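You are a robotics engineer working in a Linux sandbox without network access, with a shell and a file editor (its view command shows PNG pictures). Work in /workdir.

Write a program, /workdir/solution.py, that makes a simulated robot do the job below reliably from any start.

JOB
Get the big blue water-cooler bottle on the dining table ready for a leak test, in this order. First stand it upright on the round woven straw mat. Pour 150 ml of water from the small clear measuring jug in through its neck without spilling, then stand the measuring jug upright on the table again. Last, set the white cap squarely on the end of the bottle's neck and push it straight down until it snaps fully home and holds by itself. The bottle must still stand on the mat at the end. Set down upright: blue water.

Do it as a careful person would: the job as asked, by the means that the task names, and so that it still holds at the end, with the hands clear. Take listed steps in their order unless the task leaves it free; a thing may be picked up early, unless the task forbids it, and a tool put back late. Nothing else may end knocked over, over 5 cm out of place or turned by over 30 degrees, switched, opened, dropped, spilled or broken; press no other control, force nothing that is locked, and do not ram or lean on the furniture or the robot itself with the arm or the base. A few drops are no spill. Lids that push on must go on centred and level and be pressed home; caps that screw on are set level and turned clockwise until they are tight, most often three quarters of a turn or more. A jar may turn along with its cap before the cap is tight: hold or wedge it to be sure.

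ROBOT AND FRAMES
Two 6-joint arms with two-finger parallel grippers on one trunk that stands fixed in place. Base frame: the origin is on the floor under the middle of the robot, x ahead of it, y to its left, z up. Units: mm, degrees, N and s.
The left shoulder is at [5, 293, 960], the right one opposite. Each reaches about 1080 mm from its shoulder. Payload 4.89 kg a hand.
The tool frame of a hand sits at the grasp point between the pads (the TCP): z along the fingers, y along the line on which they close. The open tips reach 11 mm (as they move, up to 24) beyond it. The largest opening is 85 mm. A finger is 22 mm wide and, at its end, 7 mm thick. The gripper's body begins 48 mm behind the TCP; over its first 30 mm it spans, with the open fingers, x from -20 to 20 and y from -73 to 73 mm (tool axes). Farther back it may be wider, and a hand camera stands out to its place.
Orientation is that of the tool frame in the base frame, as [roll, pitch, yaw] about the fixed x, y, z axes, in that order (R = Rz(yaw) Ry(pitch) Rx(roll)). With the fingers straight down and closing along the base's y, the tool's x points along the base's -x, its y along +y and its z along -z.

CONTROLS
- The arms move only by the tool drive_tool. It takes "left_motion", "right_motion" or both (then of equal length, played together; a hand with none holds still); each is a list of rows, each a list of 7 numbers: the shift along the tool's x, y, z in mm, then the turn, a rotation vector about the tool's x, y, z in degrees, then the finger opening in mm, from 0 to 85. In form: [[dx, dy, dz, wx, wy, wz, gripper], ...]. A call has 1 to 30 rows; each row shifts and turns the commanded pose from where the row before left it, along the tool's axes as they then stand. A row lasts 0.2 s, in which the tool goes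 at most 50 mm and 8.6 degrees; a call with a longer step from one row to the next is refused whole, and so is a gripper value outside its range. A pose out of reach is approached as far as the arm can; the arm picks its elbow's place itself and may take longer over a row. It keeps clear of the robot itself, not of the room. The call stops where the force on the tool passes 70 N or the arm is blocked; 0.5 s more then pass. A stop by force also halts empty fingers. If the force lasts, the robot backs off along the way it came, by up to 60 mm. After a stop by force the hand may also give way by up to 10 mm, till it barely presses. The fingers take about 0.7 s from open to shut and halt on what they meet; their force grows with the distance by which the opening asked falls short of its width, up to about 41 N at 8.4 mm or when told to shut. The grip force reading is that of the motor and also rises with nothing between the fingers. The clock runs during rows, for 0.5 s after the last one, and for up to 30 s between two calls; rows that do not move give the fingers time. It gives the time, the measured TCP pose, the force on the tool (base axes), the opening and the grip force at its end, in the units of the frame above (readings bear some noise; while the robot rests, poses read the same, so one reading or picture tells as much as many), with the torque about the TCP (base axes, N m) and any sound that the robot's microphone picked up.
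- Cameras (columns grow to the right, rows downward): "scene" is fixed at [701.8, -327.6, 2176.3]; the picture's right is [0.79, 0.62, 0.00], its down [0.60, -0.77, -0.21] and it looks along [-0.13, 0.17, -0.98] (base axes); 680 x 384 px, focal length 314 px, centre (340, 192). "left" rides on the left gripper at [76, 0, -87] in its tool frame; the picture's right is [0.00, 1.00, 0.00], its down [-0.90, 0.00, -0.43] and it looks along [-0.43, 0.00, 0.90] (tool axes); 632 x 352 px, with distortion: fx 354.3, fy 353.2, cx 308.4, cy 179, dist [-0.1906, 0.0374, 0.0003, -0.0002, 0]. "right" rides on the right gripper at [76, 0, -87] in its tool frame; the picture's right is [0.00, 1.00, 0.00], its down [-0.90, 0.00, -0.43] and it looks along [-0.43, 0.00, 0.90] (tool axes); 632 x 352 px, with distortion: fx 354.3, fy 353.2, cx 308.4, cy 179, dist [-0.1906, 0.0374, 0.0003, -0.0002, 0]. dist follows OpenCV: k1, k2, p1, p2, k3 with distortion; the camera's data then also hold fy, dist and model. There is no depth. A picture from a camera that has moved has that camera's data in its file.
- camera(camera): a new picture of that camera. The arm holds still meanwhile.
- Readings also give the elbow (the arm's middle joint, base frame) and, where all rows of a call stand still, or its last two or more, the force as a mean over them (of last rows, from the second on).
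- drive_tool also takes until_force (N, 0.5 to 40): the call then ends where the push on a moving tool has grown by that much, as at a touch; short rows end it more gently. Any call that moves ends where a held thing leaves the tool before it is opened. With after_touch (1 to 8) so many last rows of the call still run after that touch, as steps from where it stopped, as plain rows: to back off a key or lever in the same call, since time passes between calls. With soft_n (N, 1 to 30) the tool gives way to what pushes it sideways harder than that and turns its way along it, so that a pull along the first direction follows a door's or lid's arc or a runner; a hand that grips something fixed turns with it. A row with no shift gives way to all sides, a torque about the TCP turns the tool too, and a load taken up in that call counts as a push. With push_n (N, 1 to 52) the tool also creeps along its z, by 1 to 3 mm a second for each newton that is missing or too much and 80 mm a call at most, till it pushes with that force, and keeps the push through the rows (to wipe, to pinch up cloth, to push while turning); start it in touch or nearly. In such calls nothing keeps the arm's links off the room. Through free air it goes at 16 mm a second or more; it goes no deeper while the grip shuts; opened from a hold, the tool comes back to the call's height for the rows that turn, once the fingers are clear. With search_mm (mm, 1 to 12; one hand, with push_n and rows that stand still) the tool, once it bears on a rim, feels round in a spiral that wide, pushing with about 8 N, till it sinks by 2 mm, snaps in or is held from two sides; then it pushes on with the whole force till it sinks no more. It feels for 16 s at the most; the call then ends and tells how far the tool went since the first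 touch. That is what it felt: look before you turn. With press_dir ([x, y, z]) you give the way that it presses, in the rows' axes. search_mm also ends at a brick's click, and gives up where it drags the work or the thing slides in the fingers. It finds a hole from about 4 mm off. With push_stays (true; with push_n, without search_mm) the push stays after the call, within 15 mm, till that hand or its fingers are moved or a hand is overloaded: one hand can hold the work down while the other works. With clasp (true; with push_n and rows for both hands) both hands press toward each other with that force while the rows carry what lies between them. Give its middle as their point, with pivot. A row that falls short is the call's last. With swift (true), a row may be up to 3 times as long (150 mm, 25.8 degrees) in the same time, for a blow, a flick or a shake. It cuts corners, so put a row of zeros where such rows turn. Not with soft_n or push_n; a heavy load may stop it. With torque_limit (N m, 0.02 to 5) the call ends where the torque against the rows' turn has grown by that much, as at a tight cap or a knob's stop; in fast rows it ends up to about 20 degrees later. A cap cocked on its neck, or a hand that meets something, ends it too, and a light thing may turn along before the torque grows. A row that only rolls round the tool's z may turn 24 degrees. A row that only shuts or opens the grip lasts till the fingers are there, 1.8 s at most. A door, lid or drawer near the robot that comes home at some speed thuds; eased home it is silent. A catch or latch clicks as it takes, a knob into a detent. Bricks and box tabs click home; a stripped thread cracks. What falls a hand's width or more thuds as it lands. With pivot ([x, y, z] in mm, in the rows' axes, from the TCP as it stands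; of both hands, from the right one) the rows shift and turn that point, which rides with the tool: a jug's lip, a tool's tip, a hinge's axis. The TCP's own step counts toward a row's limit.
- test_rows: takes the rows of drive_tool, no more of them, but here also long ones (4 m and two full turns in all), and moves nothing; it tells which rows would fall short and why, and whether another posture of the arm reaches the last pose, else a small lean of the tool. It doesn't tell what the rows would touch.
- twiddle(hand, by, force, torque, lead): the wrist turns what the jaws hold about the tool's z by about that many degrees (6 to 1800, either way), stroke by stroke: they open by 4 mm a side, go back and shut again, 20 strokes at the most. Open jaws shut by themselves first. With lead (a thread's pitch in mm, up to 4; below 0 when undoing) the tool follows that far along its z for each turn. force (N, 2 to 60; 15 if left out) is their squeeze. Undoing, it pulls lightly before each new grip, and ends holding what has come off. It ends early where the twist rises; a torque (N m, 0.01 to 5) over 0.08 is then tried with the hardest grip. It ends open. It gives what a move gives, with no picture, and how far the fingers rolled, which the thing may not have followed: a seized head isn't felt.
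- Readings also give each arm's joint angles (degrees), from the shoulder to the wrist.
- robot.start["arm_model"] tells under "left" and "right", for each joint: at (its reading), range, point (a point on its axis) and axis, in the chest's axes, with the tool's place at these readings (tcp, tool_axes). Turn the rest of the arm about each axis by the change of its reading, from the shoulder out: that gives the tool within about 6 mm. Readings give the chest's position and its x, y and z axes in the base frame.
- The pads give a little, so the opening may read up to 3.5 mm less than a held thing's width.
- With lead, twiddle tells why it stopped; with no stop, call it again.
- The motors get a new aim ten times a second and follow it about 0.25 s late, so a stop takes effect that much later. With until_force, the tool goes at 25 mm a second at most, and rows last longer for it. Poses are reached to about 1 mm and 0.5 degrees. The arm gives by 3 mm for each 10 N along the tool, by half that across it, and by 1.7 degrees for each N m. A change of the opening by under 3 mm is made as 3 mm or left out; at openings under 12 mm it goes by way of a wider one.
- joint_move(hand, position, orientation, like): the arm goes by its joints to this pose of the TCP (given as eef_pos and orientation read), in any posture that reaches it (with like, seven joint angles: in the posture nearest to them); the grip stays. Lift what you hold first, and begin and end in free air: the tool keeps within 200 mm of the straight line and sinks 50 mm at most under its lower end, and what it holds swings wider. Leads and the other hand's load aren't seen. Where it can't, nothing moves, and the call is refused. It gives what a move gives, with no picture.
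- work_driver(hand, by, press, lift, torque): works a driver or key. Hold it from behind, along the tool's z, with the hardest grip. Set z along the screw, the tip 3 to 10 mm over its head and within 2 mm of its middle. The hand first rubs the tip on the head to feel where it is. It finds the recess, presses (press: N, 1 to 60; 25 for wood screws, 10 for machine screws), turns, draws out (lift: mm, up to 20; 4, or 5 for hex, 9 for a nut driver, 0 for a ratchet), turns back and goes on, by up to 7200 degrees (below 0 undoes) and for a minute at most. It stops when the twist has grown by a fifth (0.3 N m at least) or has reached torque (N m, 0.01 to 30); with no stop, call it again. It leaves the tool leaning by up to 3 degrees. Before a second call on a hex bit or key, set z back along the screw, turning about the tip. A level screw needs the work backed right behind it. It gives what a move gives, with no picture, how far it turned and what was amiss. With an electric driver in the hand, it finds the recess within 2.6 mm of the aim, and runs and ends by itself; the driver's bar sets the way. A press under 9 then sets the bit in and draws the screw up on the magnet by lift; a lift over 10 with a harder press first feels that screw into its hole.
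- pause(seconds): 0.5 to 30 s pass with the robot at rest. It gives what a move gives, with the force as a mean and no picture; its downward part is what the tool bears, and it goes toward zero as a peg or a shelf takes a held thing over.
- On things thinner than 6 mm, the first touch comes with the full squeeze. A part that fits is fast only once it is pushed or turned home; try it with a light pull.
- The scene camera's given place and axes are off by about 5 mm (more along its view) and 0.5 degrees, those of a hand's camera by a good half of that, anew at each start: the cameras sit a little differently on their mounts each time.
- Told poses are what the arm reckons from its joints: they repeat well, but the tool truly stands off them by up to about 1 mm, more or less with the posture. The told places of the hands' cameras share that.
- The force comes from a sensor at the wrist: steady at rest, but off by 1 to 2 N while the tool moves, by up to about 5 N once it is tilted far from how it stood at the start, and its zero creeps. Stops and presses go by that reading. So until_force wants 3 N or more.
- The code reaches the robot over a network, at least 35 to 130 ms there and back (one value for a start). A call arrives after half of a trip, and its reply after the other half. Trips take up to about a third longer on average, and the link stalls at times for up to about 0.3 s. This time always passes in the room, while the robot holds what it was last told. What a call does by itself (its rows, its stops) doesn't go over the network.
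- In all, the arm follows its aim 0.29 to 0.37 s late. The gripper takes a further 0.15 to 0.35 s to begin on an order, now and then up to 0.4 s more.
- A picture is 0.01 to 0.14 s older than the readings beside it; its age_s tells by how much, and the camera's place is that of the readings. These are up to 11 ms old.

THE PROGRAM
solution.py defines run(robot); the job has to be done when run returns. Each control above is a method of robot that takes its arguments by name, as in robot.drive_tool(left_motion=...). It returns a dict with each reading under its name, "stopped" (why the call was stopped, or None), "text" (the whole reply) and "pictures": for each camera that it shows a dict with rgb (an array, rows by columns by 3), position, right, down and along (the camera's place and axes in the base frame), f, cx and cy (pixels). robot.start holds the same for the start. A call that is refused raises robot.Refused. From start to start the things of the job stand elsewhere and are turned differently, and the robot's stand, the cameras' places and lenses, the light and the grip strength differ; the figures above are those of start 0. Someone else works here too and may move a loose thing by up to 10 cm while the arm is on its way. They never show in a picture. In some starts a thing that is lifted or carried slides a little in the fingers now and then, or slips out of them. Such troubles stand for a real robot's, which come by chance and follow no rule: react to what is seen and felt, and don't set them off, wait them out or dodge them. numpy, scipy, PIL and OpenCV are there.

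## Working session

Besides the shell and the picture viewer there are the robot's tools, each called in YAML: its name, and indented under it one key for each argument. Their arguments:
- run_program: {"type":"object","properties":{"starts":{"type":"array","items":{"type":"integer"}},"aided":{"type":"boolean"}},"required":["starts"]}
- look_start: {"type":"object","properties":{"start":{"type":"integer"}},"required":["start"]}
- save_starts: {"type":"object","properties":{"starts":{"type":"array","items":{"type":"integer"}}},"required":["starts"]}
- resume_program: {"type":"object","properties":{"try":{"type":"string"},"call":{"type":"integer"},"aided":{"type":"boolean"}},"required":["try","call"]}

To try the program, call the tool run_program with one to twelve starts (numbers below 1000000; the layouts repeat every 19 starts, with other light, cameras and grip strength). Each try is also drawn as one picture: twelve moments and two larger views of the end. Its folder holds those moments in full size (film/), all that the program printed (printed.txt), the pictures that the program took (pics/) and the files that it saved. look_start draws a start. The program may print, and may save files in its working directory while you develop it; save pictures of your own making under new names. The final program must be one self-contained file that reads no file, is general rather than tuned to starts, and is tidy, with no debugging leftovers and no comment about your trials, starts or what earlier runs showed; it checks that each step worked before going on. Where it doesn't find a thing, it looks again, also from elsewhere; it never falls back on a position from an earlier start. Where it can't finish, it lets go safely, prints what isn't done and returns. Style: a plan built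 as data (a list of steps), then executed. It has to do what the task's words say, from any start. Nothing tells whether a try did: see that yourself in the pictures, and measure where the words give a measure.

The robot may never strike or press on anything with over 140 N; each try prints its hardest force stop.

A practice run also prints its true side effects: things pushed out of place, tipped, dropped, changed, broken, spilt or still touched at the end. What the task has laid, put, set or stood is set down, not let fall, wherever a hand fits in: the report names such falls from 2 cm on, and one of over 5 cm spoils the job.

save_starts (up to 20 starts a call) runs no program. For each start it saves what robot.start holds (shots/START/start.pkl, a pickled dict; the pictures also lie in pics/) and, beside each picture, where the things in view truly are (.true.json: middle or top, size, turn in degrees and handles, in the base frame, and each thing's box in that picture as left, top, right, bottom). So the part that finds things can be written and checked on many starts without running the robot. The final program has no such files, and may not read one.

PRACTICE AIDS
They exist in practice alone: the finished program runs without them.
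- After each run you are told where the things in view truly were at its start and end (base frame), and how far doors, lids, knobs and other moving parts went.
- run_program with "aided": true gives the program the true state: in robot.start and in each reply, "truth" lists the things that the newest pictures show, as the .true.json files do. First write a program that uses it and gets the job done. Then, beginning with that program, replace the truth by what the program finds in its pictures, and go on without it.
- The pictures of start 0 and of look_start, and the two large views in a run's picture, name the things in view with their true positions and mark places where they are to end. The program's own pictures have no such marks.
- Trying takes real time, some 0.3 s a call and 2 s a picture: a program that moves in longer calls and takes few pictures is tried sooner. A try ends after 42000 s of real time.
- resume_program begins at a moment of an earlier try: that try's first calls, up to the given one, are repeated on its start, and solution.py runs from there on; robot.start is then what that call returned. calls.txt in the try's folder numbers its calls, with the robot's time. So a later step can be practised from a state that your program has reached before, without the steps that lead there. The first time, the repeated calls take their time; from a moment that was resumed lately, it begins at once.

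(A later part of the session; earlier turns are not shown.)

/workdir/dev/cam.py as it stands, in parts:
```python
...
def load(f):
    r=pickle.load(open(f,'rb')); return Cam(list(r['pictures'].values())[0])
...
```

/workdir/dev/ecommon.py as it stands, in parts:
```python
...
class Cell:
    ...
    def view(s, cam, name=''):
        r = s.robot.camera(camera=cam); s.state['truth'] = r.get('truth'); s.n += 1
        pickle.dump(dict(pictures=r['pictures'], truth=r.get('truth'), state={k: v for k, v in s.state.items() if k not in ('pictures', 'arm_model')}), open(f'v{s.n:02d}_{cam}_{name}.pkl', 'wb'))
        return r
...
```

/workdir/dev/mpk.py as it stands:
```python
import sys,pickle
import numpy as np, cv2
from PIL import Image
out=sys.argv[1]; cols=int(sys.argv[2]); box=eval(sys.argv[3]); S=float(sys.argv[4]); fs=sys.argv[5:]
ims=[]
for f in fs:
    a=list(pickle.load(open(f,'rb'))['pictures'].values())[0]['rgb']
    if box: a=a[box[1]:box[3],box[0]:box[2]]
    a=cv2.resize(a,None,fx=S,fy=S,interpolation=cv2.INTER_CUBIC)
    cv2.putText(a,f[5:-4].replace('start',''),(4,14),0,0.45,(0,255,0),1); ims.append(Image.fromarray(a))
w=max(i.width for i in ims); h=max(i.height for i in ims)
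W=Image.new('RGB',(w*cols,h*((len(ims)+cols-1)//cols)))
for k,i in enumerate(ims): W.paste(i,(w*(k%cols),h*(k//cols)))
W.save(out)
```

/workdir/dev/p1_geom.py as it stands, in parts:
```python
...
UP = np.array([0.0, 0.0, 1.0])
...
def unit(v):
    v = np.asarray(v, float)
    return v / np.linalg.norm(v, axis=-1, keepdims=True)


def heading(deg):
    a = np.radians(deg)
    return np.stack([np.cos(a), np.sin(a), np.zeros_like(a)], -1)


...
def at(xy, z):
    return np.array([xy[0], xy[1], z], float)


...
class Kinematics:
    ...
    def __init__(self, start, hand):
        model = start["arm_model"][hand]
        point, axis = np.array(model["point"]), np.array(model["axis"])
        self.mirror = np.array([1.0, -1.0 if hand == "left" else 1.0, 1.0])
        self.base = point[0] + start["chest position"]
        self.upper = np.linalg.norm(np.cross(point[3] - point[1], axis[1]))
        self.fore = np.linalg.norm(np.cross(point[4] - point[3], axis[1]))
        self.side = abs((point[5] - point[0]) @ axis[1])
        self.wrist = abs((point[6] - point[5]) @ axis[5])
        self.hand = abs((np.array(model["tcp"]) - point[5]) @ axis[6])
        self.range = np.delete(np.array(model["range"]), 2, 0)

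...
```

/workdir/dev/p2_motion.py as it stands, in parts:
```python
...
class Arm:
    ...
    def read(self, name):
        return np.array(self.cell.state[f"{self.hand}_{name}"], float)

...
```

View /tmp/m.png

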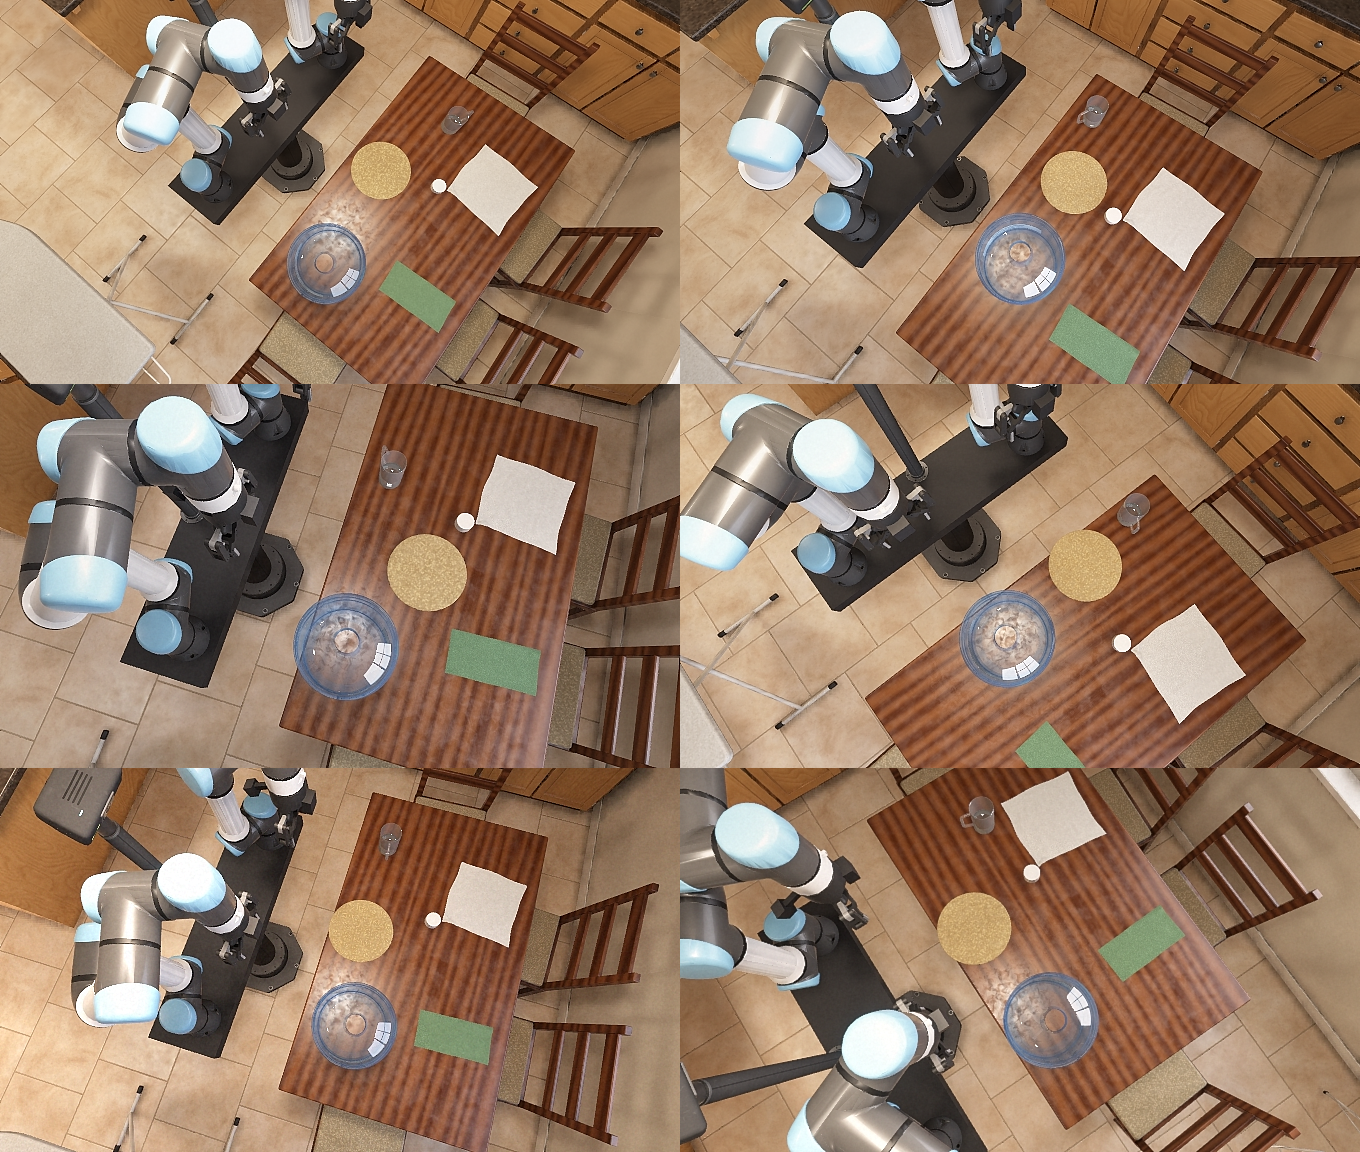

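```bash
cd /workdir; ls runs/002_start0/*.pkl runs/003_start0/*.pkl runs/006_start0/*.pkl; python3 dev/mpk.py /tmp/m.png 2 None 1 runs/002_start0/*.pkl
```

```text
runs/002_start0/cap_45.pkl
runs/002_start0/cap_top.pkl
runs/002_start0/jug_back35.pkl
runs/002_start0/jug_back60.pkl
runs/002_start0/jug_side20.pkl
runs/002_start0/jug_side35.pkl
runs/002_start0/jug_top.pkl
runs/002_start0/neck_20.pkl
runs/002_start0/neck_60.pkl
runs/002_start0/neck_top.pkl
runs/003_start0/v01_right_neck_pre.pkl
runs/003_start0/v02_right_neck_at.pkl
runs/003_start0/v03_right_neck_held.pkl
runs/003_start0/v04_right_neck_put.pkl
runs/003_start0/v05_right_neck_after.pkl
runs/003_start0/v06_right_obs.pkl
runs/003_start0/v07_left_jug_pre.pkl
runs/003_start0/v08_left_jug_at.pkl
runs/003_start0/v09_left_jug_held.pkl
runs/003_start0/v10_right_pour45.pkl
runs/003_start0/v11_left_pour45.pkl
runs/006_start0/v01_left_jug_pre.pkl
runs/006_start0/v02_left_jug_at.pkl
runs/006_start0/v03_left_jug_held.pkl
runs/006_start0/v04_right_pour45.pkl
runs/006_start0/v05_left_pour45.pkl
runs/006_start0/v06_right_pour60a.pkl
runs/006_start0/v07_right_pour64a.pkl
runs/006_start0/v08_right_pour64b.pkl
runs/006_start0/v09_right_pour67a.pkl
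runs/006_start0/v10_right_pour70a.pkl
runs/006_start0/v11_right_pour70b.pkl
runs/006_start0/v12_right_pour73a.pkl
runs/006_start0/v13_right_pour76a.pkl
runs/006_start0/v14_right_pour76b.pkl
runs/006_start0/v15_right_pour79a.pkl
runs/006_start0/v16_right_pour82a.pkl
runs/006_start0/v17_right_pour82b.pkl
runs/006_start0/v18_right_pour85a.pkl
runs/006_start0/v19_right_pour88a.pkl
runs/006_start0/v20_right_pour92a.pkl
runs/006_start0/v21_right_pour92b.pkl
runs/006_start0/v22_left_pour92.pkl
runs/006_start0/v23_left_jug_held.pkl
runs/006_start0/v24_left_end.pkl
```

View /tmp/m.png

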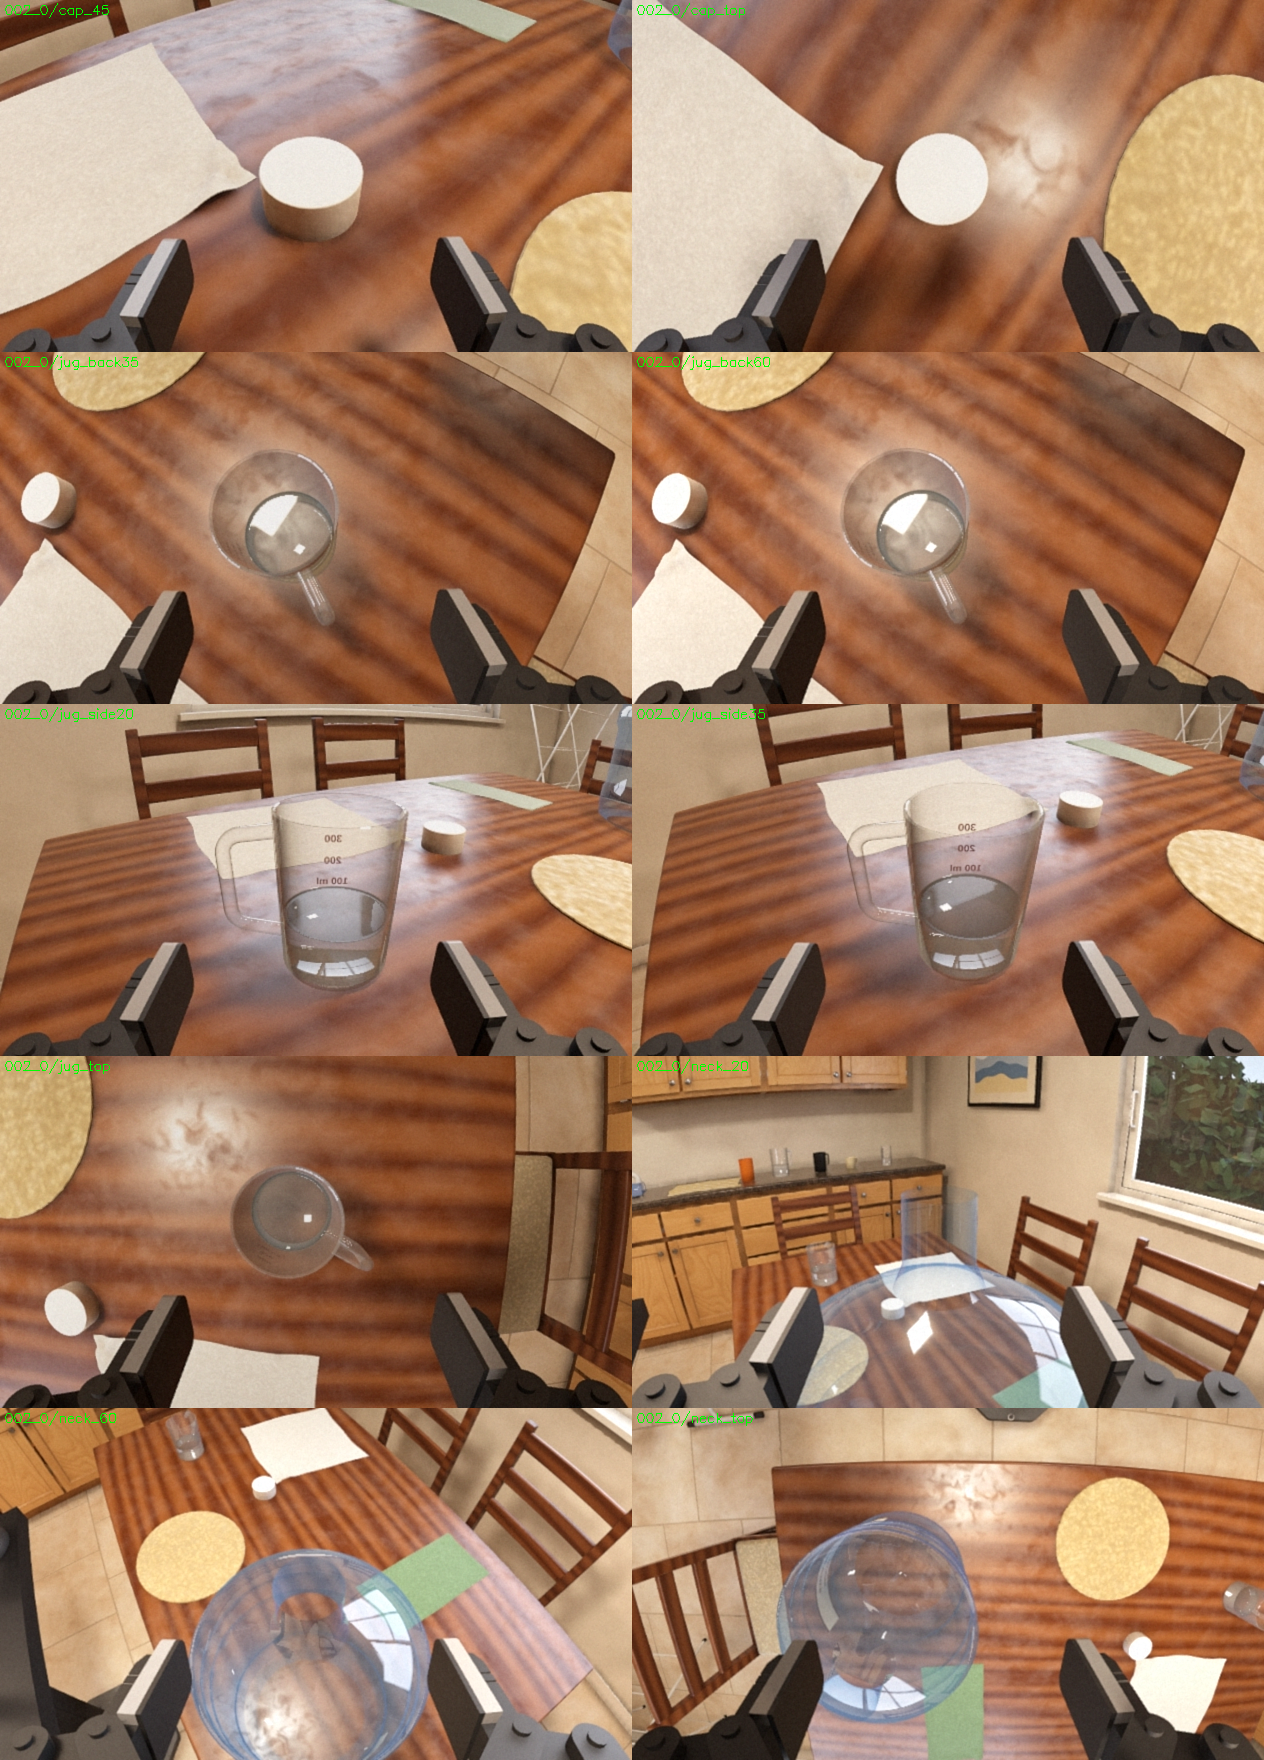

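```bash
cd /workdir; python3 dev/mpk.py /tmp/m.png 2 None 1 runs/003_start0/v0{1,3,6}*.pkl runs/006_start0/v0{1,3,4,5}*.pkl runs/006_start0/v{10,22,23}*.pkl
```

```text
(no output)
```

View /tmp/m.png

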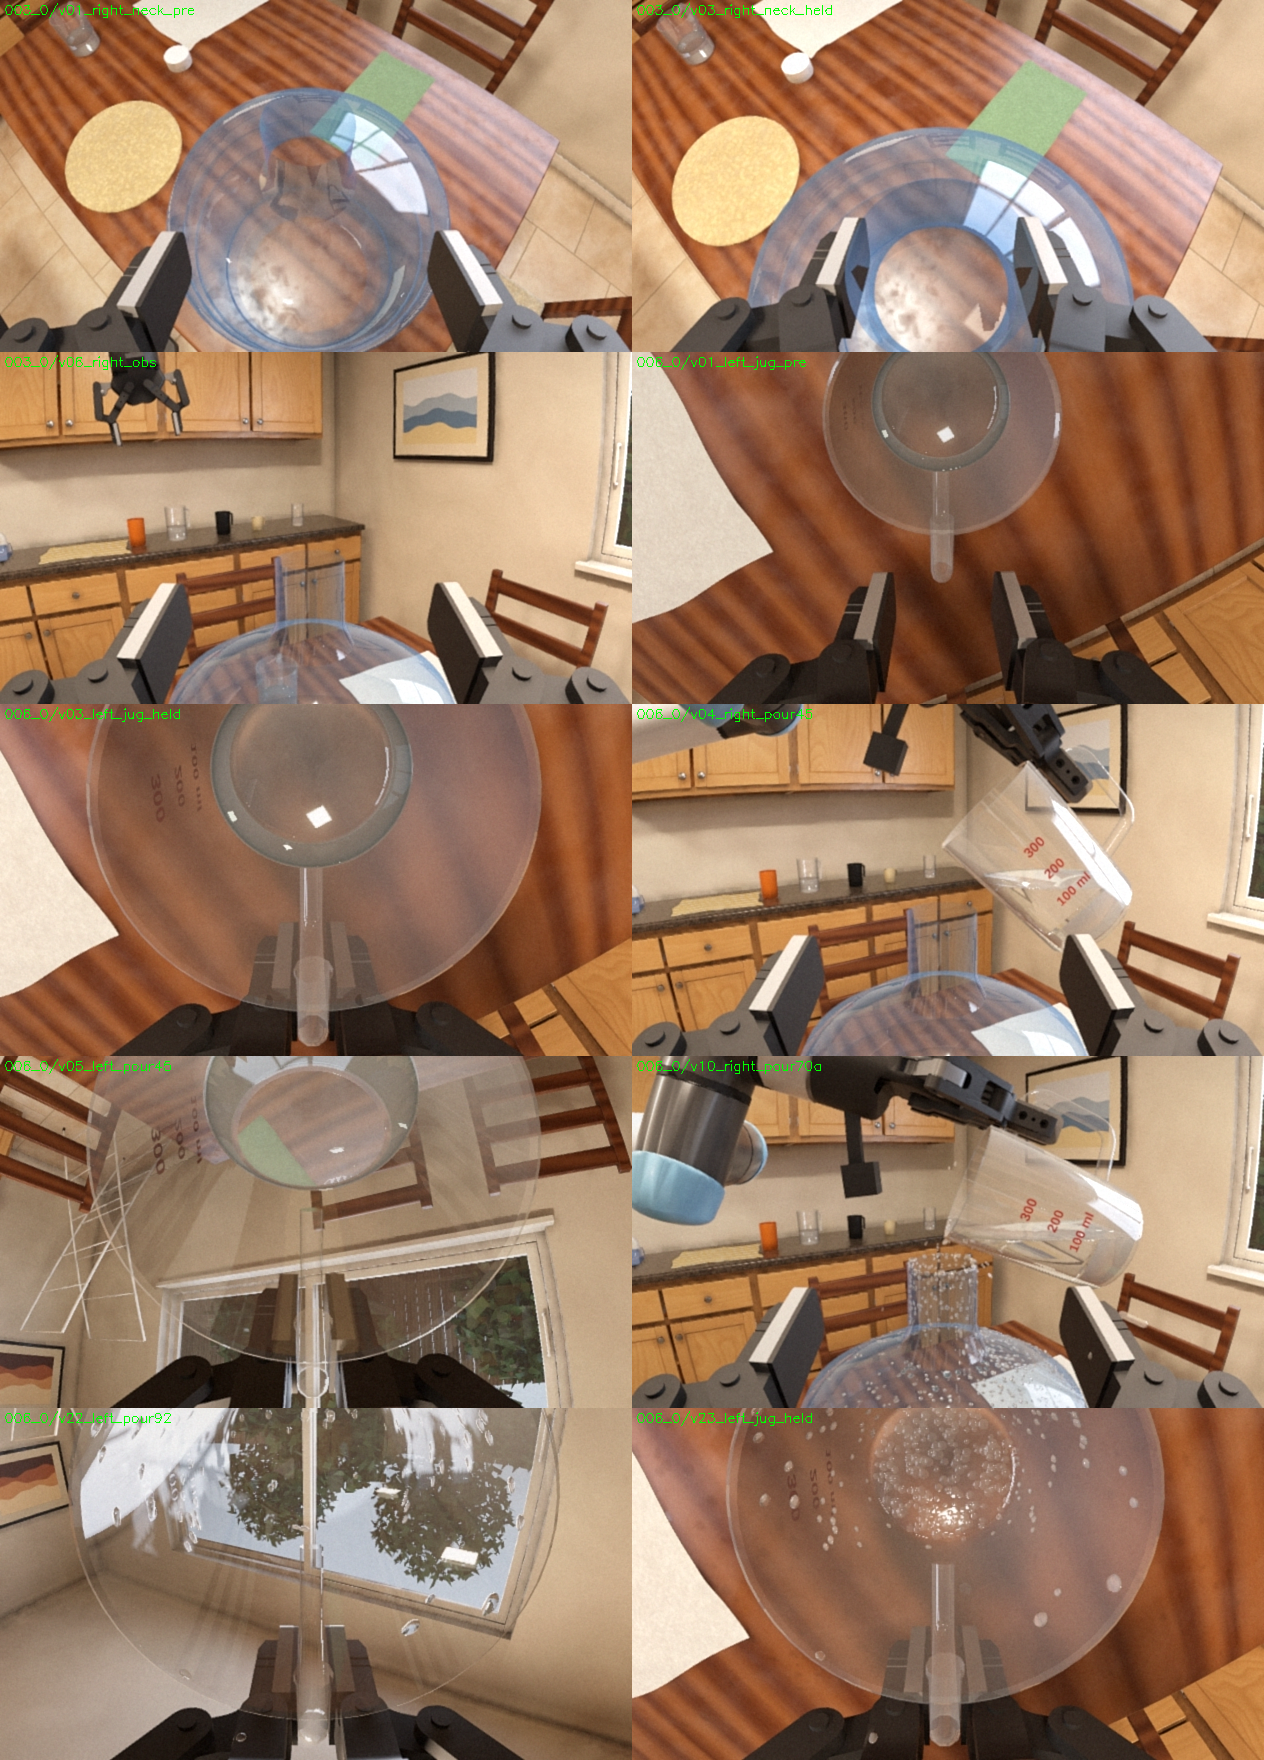

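```bash
cd /workdir; cat > /tmp/t.py <<'E'
import sys; sys.path.insert(0,'dev')
from cam import *
a=load('runs/003_start0/v06_right_obs.pkl').rgb.astype(float); b=load('runs/006_start0/v04_right_pour45.pkl').rgb.astype(float)
print(a[:,:200].mean((0,1)),b[:,:200].mean((0,1)))
d=np.clip(128+2.5*(b-a),0,255)
o=np.hstack([cv2.resize(x[0:300,230:530].astype(np.uint8),None,fx=2.4,fy=2.4,interpolation=cv2.INTER_CUBIC) for x in (b,d)])
cv2.imwrite('/tmp/m.png',o[...,::-1])
E
python3 /tmp/t.py
```

```text
[162.14301136 126.24167614  92.20071023] [164.75392045 130.2687642   97.14659091]
```

View /tmp/m.png

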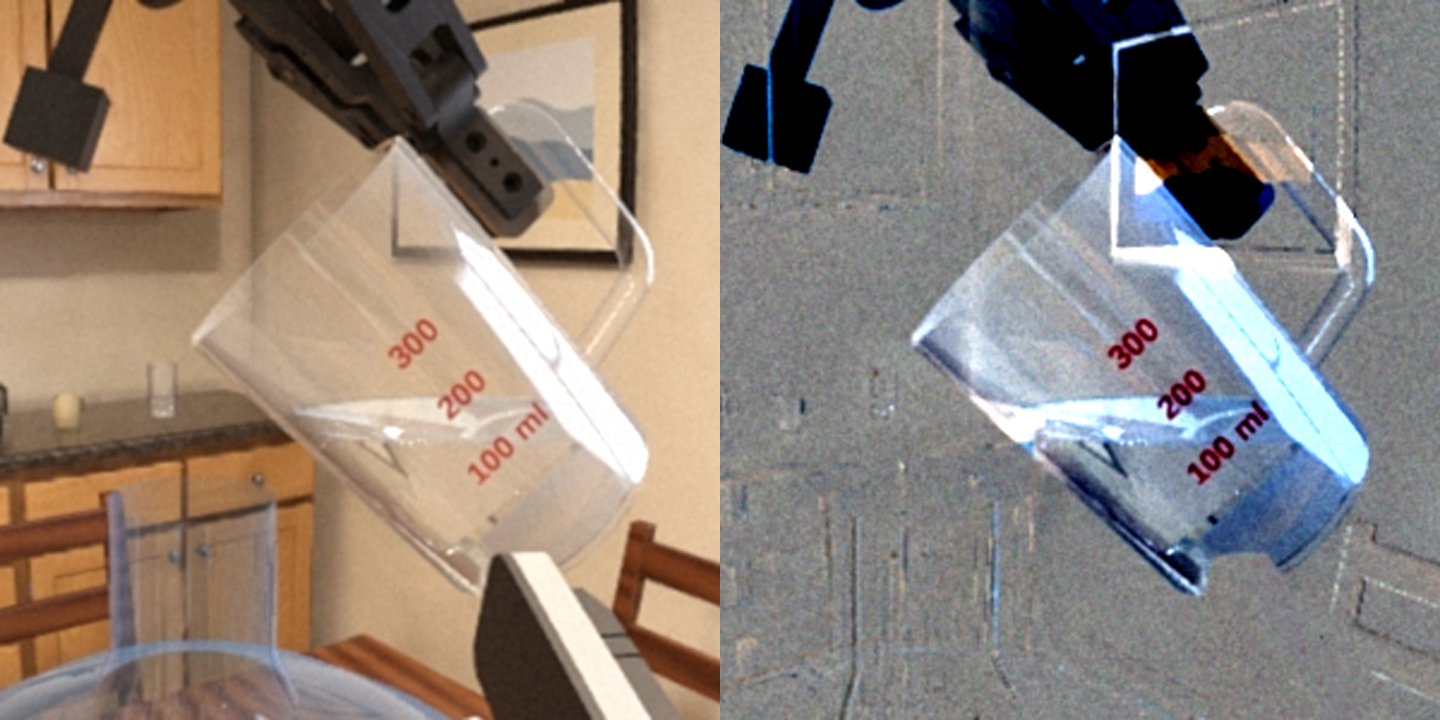

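```bash
cd /workdir; cat > dev/p3_vision.py <<'E'


# ---------------------------------------------------------------- pictures

TINTS = {
    "blue": lambda r, g, b: np.log((b + 12) / (r + 12)),
    "straw": lambda r, g, b: (np.minimum(r, g) - b) / 100,
    "pale": lambda r, g, b: b / 100,
    "teal": lambda r, g, b: np.log((g + 12) / (r + 12)) * 2,
    "red": lambda r, g, b: np.log((r + 12) / (g + 12)) - np.log((g + 12) / (b + 12)),
}


class Picture:
    """A picture with its camera's geometry; `opening` tells where a hand camera's fingers hide the view."""

    def __init__(self, data, mount=np.zeros(6), opening=None):
        self.rgb = np.asarray(data["rgb"], np.float32)
        u, _, v = np.linalg.svd([data["right"], data["down"], data["along"]])
        self.told = np.array(data["position"], float), u @ v
        self.focal = np.array([data["f"], data.get("fy", data["f"])], float)
        self.middle = np.array([data["cx"], data["cy"]], float)
        self.dist = np.array(data.get("dist", np.zeros(5)), float)
        self.opening = opening
        self.remount(mount)

    def remount(self, mount):
        """Correct the told camera pose by a shift and a turn along its own axes."""
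        eye, axes = self.told
        self.eye = eye + mount[:3] @ axes
        self.axes = Rotation.from_rotvec(mount[3:], degrees=True).as_matrix() @ axes

    def project(self, points):
        """Pixels of points, and whether the picture can show them."""
        q = (points - self.eye) @ self.axes.T
        depth = np.maximum(q[..., 2], 1.0)
        x, y = q[..., 0] / depth, q[..., 1] / depth
        k1, k2, p1, p2, k3 = self.dist
        r = x * x + y * y
        bulge = 1 + r * (k1 + r * (k2 + r * k3))
        uv = np.stack([x * bulge + 2 * p1 * x * y + p2 * (r + 2 * x * x),
                       y * bulge + 2 * p2 * x * y + p1 * (r + 2 * y * y)], -1) * self.focal + self.middle
        shown = (r < 2.5) & (uv > 3).all(-1) & (uv < np.array(self.rgb.shape[1::-1]) - 4).all(-1)
        if self.opening is not None:
            shown &= (y < 0.08) | (np.abs(x) < self.opening / 270 - 0.03) | (depth < 95)
        return uv, shown

    def layer(self, tint, blur):
        return cv2.GaussianBlur(TINTS[tint](*np.moveaxis(self.rgb, 2, 0)), (0, 0), blur)

    def trace(self, outline):
        """Pixels of an outline, their outward normals and whether they are shown."""
        uv, shown = self.project(outline)
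        along, out = uv[..., 1, :] - uv[..., 0, :], uv[..., 2, :] - uv[..., 0, :]
        normal = unit(along[..., ::-1] * [1, -1] + 1e-9)
        return uv[..., 0, :], normal * np.sign((normal * out).sum(-1, keepdims=True)), shown[..., 0]


def sample(layer, uv):
    return ndimage.map_coordinates(layer, [uv[..., 1], uv[..., 0]], order=1, mode="nearest")


def outline_of(points, along, outward):
    """An outline: each point with a step along it and a step out of the thing."""
    return np.stack(np.broadcast_arrays(points, points + along, points + outward), -2)


def ring(centre, radius, count=72):
    """Outline of a level circle."""
    out = heading(np.arange(count) * 360 / count)
    return outline_of(np.asarray(centre)[..., None, :] + out * np.asarray(radius)[..., None], np.cross(UP, out), out)


def contour(foot, profile, eye, count=72):
    """Outline of an upright round body with a (radius, height) profile, as seen from above it."""
    out = heading(np.arange(count) * 360 / count)
    radius, height = np.asarray(profile, float).T
    foot = np.asarray(foot)[..., None, :]
    toward = ((eye - foot) * out).sum(-1, keepdims=True)
    k = np.argmax((radius - toward) / np.maximum(eye[2] - foot[..., 2:] - height, 1), -1)
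    return outline_of(foot + out * radius[k, None] + UP * height[k, None], np.cross(UP, out), out)


def flanks(foot, radius, heights, eye):
    """Outline of an upright tube as seen from its side."""
    foot = np.asarray(foot)[..., None, :]
    toward = (eye - foot) * [1, 1, 0]
    near = radius / np.linalg.norm(toward, axis=-1, keepdims=True)
    sides = np.repeat([[-1.0], [1.0]], len(heights), 0)
    out = unit(toward) * near + sides * np.cross(UP, unit(toward)) * np.sqrt(1 - np.minimum(near, 0.99) ** 2)
    return outline_of(foot + out * radius + UP * np.tile(heights, 2)[:, None], UP, out)


def support(picture, outlines, tint, enough, width=2.0):
    """For each outline, from -1 to 1: how much of it has more of a tint just inside than just outside."""
    layer = picture.layer(tint, width * 0.6)
    uv, normal, shown = picture.trace(outlines)
    step = sample(layer, uv - normal * width) - sample(layer, uv + normal * width)
    return (np.clip(step / enough, -1, 1) * shown).sum(-1) / np.maximum(shown.sum(-1), shown.shape[-1] * 0.45)


def edges(picture, outline, layer, reach):
    """Where a layer falls most steeply across an outline: pixels, normals and steepness."""
    uv, normal, shown = picture.trace(outline)
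    offsets = np.arange(-reach - 1, reach + 1.1, 0.25)
    across = sample(layer, uv[:, None] + normal[:, None] * offsets[:, None])
    fall = across[:, :-8] - across[:, 8:]
    offsets = offsets[4:-4]
    best = np.argmax(fall * (1 - 0.3 * (offsets / reach) ** 2), 1)
    steep = fall[np.arange(len(fall)), best]
    weight = np.maximum(fall - 0.6 * steep[:, None], 0) * (np.abs(offsets - offsets[best, None]) <= 1.5) + 1e-12
    found = shown & (steep > 0) & (np.abs(offsets[best]) < reach)
    return uv + normal * np.average(offsets + 0 * weight, 1, weight)[:, None], normal, steep * found


def fit(views, guess, spread, reaches=(5, 3, 2), blur=0.9):
    """Fit parameters to edges. A view is (picture, tint, function from parameters to an outline).

    Returns the parameters and the share of the shown outline that lies on an edge.
    """
    guess = params = np.array(guess, float)
    layers = [picture.layer(tint, blur) for picture, tint, _ in views]
    for reach in reaches:
        found = [edges(picture, shape(params), layer, reach) for (picture, _, shape), layer in zip(views, layers)]
        uv, normal, steep = map(np.concatenate, zip(*found))
        weight = np.sqrt(np.minimum(steep / (np.percentile(steep, 70) + 1e-9), 1))

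        def misses(p):
            model = np.concatenate([picture.project(shape(p)[:, 0])[0] for picture, _, shape in views])
            return ((model - uv) * normal).sum(1)

        params = optimize.least_squares(lambda p: np.append(misses(p) * weight, (p - guess) / spread), params,
                                        loss="cauchy", f_scale=max(0.5, reach / 4), diff_step=None, xtol=1e-6).x
    shown = sum(picture.trace(shape(params))[2].sum() for picture, _, shape in views)
    return params, ((np.abs(misses(params)) < 1.0) & (weight > 0.4)).sum() / max(shown, 0.3 * len(uv))


def spots(centre, reach, step):
    """A square grid of places on the table."""
    x, y = np.meshgrid(*[np.arange(c - r, c + r + 1, step) for c, r in zip(centre, np.broadcast_to(reach, 2))])
    return np.stack([x.ravel(), y.ravel(), np.full(x.size, TABLE)], 1)
E
cat > dev/dv.py <<'E'
import sys, pickle, glob, json, time
TABLE=755.0
exec(open('/workdir/dev/p1_geom.py').read()); exec(open('/workdir/dev/p3_vision.py').read())
np.set_printoptions(precision=2, suppress=True, linewidth=170)
def thing(tr,n):
    l=[t for t in (tr or []) if n in t['name']]; return l[0] if l else None
def loadp(f, opening=85, mount=np.zeros(6)):
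    r=pickle.load(open(f,'rb')); k,p=list(r['pictures'].items())[0]
    P=Picture(p, mount, None if k=='scene' else opening); P.truth=r.get('truth'); P.state=r.get('state'); return P
def shot(n,cam='scene'):
    r=pickle.load(open(f'/workdir/shots/{n}/start.pkl','rb')); P=Picture(r['pictures'][cam], opening=None if cam=='scene' else 85)
    P.truth=json.load(open(f'/workdir/shots/{n}/pics/000_{cam}.true.json'))['things']; return P
def draw(P, outlines, S=2, box=None, txt=''):
    a=cv2.resize(P.rgb.astype(np.uint8),None,fx=S,fy=S,interpolation=cv2.INTER_CUBIC)
    cols=[(0,255,0),(255,255,0),(0,255,255),(255,0,255),(255,0,0)]
    for i,o in enumerate(outlines):
        uv,n,sh=P.trace(o)
        for p in uv[sh]: cv2.circle(a,tuple(int(round(v)) for v in (p+.5)*S-.5),1,cols[i%5],-1)
    if box: a=a[int(box[1]*S):int(box[3]*S),int(box[0]*S):int(box[2]*S)].copy()
    cv2.putText(a,txt,(4,14),0,0.5,(0,255,0),1); return a
def sheet(ims,cols,out='/tmp/m.png'):
    h=max(i.shape[0] for i in ims); w=max(i.shape[1] for i in ims); W=np.zeros((h*((len(ims)+cols-1)//cols),w*cols,3),np.uint8)
    for k,i in enumerate(ims): W[h*(k//cols):h*(k//cols)+i.shape[0],w*(k%cols):w*(k%cols)+i.shape[1]]=i
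    cv2.imwrite(out,W[...,::-1])
E
cat > /tmp/t.py <<'E'
exec(open('/workdir/dev/dv.py').read())
BOT=[(128,0),(133,20),(133,330),(125,358),(100,385),(60,400)]
K={'gallon':(lambda f,e,n:contour(f,BOT,e,n),'blue',0.25),'mat':(lambda f,e,n:ring(f+UP*4,140,n),'straw',0.2),
   'cap':(lambda f,e,n:contour(f,[(31,0),(31,32)],e,n),'pale',0.9),'measuring':(lambda f,e,n:contour(f,[(39,0),(45,125)],e,n),'blue',0.3)}
for s in range(19):
    P=shot(s); out=f'{s:2d}'
    g=spots((750,100),(400,700),7)
    for k,(shape,tint,en) in K.items():
        t0=time.time()
        sc=support(P,shape(g,P.eye,24),tint,en,2.0); i=sc.argmax(); far=np.linalg.norm(g-g[i],axis=1)>60
        t=thing(P.truth,k); tru=np.array(t['centre'][:2]) if t else np.zeros(2)
        if k=='measuring': tru=tru-23.5*heading(t['yaw'])[:2]
        p,q=fit([(P,tint,lambda p:shape(at(p,TABLE),P.eye,72))],g[i,:2],50,(3,2))
        out+=f' | {k[:3]} {sc[i]:.2f}/{sc[far].max():.2f} {np.round(p-tru).astype(int)} q{q:.2f}'
    print(out, round(time.time()-t0,2))
E
python3 /tmp/t.py
```

```text
 0 | gal 1.00/0.54 [2 7] q1.00 | mat 0.98/0.56 [-2 12] q1.00 | cap 1.00/0.59 [849 216] q0.83 | mea 0.97/0.80 [-2 19] q0.92 0.27
 1 | gal 1.00/0.53 [-4  6] q1.00 | mat 0.94/0.44 [-7  9] q1.00 | cap 0.99/0.68 [843 160] q0.83 | mea 0.97/0.86 [-7 12] q0.92 0.26
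 2 | gal 0.99/0.39 [10 -7] q0.97 | mat 0.97/0.54 [ 9 -7] q1.00 | cap 0.98/0.53 [860 246] q0.99 | mea 0.92/0.51 [ 8 -4] q0.88 0.26
 3 | gal 1.00/0.45 [-2 -4] q0.89 | mat 0.93/0.68 [-5 -4] q1.00 | cap 1.00/0.62 [846 199] q1.00 | mea 1.00/0.78 [-7 -5] q1.00 0.27
 4 | gal 1.00/0.40 [2 4] q0.75 | mat 0.97/0.37 [1 9] q1.00 | cap 0.95/0.59 [852 210] q0.89 | mea 0.99/0.49 [-1 10] q0.96 0.27
 5 | gal 1.00/0.54 [-4 -7] q1.00 | mat 0.90/0.37 [-4 -8] q1.00 | cap 0.98/0.60 [847 190] q1.00 | mea 0.97/0.49 [  1 -10] q0.97 0.28
 6 | gal 1.00/0.37 [-3  5] q0.74 | mat 0.89/0.58 [-6 11] q1.00 | cap 0.95/0.54 [843 264] q0.96 | mea 0.97/0.51 [-10  14] q0.94 0.27
 7 | gal 1.00/0.44 [ 2 -6] q0.92 | mat 0.99/0.53 [-1 -3] q1.00 | cap 1.00/0.75 [850 199] q0.90 | mea 1.00/0.58 [-3 -3] q0.96 0.28
 8 | gal 1.00/0.54 [5 0] q1.00 | mat 0.93/0.52 [8 3] q1.00 | cap 1.00/0.56 [860 154] q1.00 | mea 0.77/0.73 [11  7] q0.76 0.28
 9 | gal 1.00/0.58 [ 9 -2] q1.00 | mat 0.98/0.51 [8 0] q1.00 | cap 0.99/0.68 [860 253] q0.94 | mea 1.00/0.55 [9 0] q0.99 0.28
10 | gal 1.00/0.56 [ 2 -3] q0.74 | mat 1.00/0.49 [-1  3] q1.00 | cap 1.00/0.66 [852 206] q1.00 | mea 1.00/0.73 [3 8] q1.00 0.26
11 | gal 1.00/0.43 [3 1] q0.99 | mat 0.84/0.51 [3 2] q1.00 | cap 0.93/0.64 [904 202] q1.00 | mea 1.00/0.53 [4 5] q1.00 0.27
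12 | gal 1.00/0.54 [-5 12] q1.00 | mat 0.93/0.80 [-7 15] q1.00 | cap 1.00/0.67 [843 217] q1.00 | mea 0.97/0.79 [-8 17] q0.94 0.28
13 | gal 1.00/0.45 [0 3] q1.00 | mat 0.96/0.43 [0 5] q1.00 | cap 1.00/0.63 [850 207] q1.00 | mea 0.99/0.61 [-2  4] q0.97 0.28
14 | gal 1.00/0.69 [-5 10] q1.00 | mat 0.96/0.52 [-8 14] q1.00 | cap 0.98/0.67 [842 215] q0.75 | mea 1.00/0.83 [-10  15] q1.00 0.29
15 | gal 1.00/0.53 [ 3 -3] q0.74 | mat 0.97/0.54 [ 3 -1] q1.00 | cap 0.99/0.65 [855 147] q1.00 | mea 0.99/0.88 [10 -2] q0.99 0.34
16 | gal 1.00/0.48 [ 13 -15] q0.67 | mat 0.98/0.66 [ 14 -15] q1.00 | cap 1.00/0.61 [917 187] q0.89 | mea 0.96/0.53 [ 16 -13] q0.97 0.28
17 | gal 1.00/0.48 [  4 -10] q1.00 | mat 0.97/0.61 [ 3 -8] q1.00 | cap 1.00/0.59 [856 195] q0.90 | mea 1.00/0.73 [ 5 -6] q1.00 0.33
18 | gal 1.00/0.51 [-1 -2] q0.99 | mat 0.95/0.74 [-7 -2] q1.00 | cap 0.99/0.52 [894 202] q0.79 | mea 1.00/0.54 [-8 -3] q1.00 0.28
```

```bash
cd /workdir; cat > /tmp/t.py <<'E'
exec(open('/workdir/dev/dv.py').read())
ims=[]
for d in sorted(glob.glob('runs/007_start*'),key=lambda s:int(s.split('start')[1])):
    Ps=[loadp(f,85 if 'top' in f else 36) for f in sorted(glob.glob(d+'/v0*left*.pkl'))]
    t=thing(Ps[0].truth,'measuring'); J=at(np.array(t['centre'])-23.5*heading(t['yaw']),TABLE)
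    out=d[-7:]
    rims=[]
    for P in Ps:
        g=spots(J[:2],60,2); sc=support(P,ring(g+UP*125,45,48),'blue',0.25,2.5); c=g[sc.argmax()]
        p,q=fit([(P,'pale',lambda p:ring(at(p,880),p[2],120))],[*c[:2],45],[20,20,5],(4,3,2))
        # water
        hs=np.arange(10,100,0.5); s2=support(P,ring(at(p,TABLE)+UP*hs[:,None],38,72),'teal',0.3,2.0); h=hs[s2.argmax()]
        w,qw=fit([(P,'teal',lambda w:ring(at(w,TABLE+w[2]),38,120))],[*p[:2],h],[20,20,20],(4,3,2))
        out+=f' | {sc.max():.2f} d{p[:2]-J[:2]} r{p[2]:.2f} q{q:.2f} h {h} {s2.max():.2f} dw{w[:2]-p[:2]} h{w[2]:.1f} q{qw:.2f}'
        ims.append(draw(P,[ring(at(p,880),p[2],40),ring(at(w,TABLE+w[2]),38,30)],1.3,(170,0,460,260),d[-7:]))
    print(out)
sheet(ims[:16],4)
E
python3 /tmp/t.py
```

```text
_start1 | 0.68 d[ 0.42 -2.24] r45.67 q0.78 h 68.0 0.67 dw[ 1.01 -0.35] h67.3 q1.00 | 0.87 d[ 1.96 -2.58] r45.75 q0.92 h 55.0 0.69 dw[ 0.45 -0.94] h56.7 q1.00
_start2 | 0.59 d[5.19 5.42] r44.80 q0.71 h 66.0 0.62 dw[ 0.8  -0.16] h63.7 q1.00 | 0.68 d[2.23 7.15] r43.93 q0.84 h 54.0 0.74 dw[-0.16 -0.12] h54.2 q1.00
_start3 | 0.80 d[-2.24 -3.25] r45.96 q0.80 h 80.0 0.70 dw[ 0.93 -0.55] h79.6 q1.00 | 0.44 d[ 1.68 -1.18] r46.29 q0.71 h 65.5 0.62 dw[0.67 1.84] h69.3 q0.99
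_start4 | 0.73 d[-3.86 -1.07] r45.18 q0.69 h 71.5 0.74 dw[ 0.61 -0.51] h71.7 q1.00 | 0.32 d[-1.37 -1.59] r45.62 q0.70 h 63.5 0.35 dw[-1.49  1.38] h60.8 q0.99
_start5 | 0.60 d[ 2.08 -3.82] r45.55 q0.72 h 68.0 0.72 dw[ 0.37 -0.41] h66.9 q1.00 | 0.60 d[ 0.37 -3.21] r45.84 q0.83 h 54.5 0.77 dw[-1.11  0.08] h56.4 q1.00
_start6 | 0.69 d[1.58 1.41] r44.38 q0.72 h 70.5 0.71 dw[0.47 0.21] h69.3 q1.00 | 0.69 d[-1.62  5.25] r43.45 q0.89 h 60.0 0.73 dw[-0.15 -0.43] h59.9 q1.00
_start7 | 0.57 d[1.87 0.75] r46.88 q0.77 h 80.0 0.69 dw[ 0.79 -0.45] h78.2 q1.00 | 0.24 d[-2.33  0.14] r45.63 q0.42 h 49.5 0.19 dw[5.15 0.64] h66.5 q0.80
_start8 | 0.44 d[-4.86 -3.43] r45.43 q0.52 h 71.0 0.73 dw[ 0.88 -0.18] h70.6 q1.00 | 0.62 d[ 3.22 -2.34] r43.76 q0.84 h 56.5 0.63 dw[-0.32 -1.26] h58.9 q1.00
start10 | 0.78 d[-0.37 -0.27] r44.53 q0.78 h 65.0 0.71 dw[ 0.54 -0.76] h65.3 q1.00 | 0.71 d[3.38 2.15] r43.73 q0.78 h 54.0 0.76 dw[-0.87  0.21] h55.1 q1.00
start13 | 0.71 d[ 0.03 -4.44] r45.06 q0.72 h 65.0 0.70 dw[ 0.77 -0.25] h64.1 q1.00
start16 | 0.67 d[-1.5  -1.44] r45.05 q0.72 h 68.0 0.72 dw[ 0.74 -0.57] h68.1 q1.00 | 0.91 d[-1.05  0.96] r44.78 q0.95 h 56.5 0.75 dw[-0.79 -1.05] h58.5 q1.00
start18 | 0.77 d[ 1.06 -2.93] r45.35 q0.68 h 68.0 0.72 dw[ 0.07 -0.51] h66.9 q1.00 | 0.55 d[ 1.96 -2.97] r45.36 q0.72 h 54.5 0.72 dw[-0.61  0.82] h55.7 q1.00
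```

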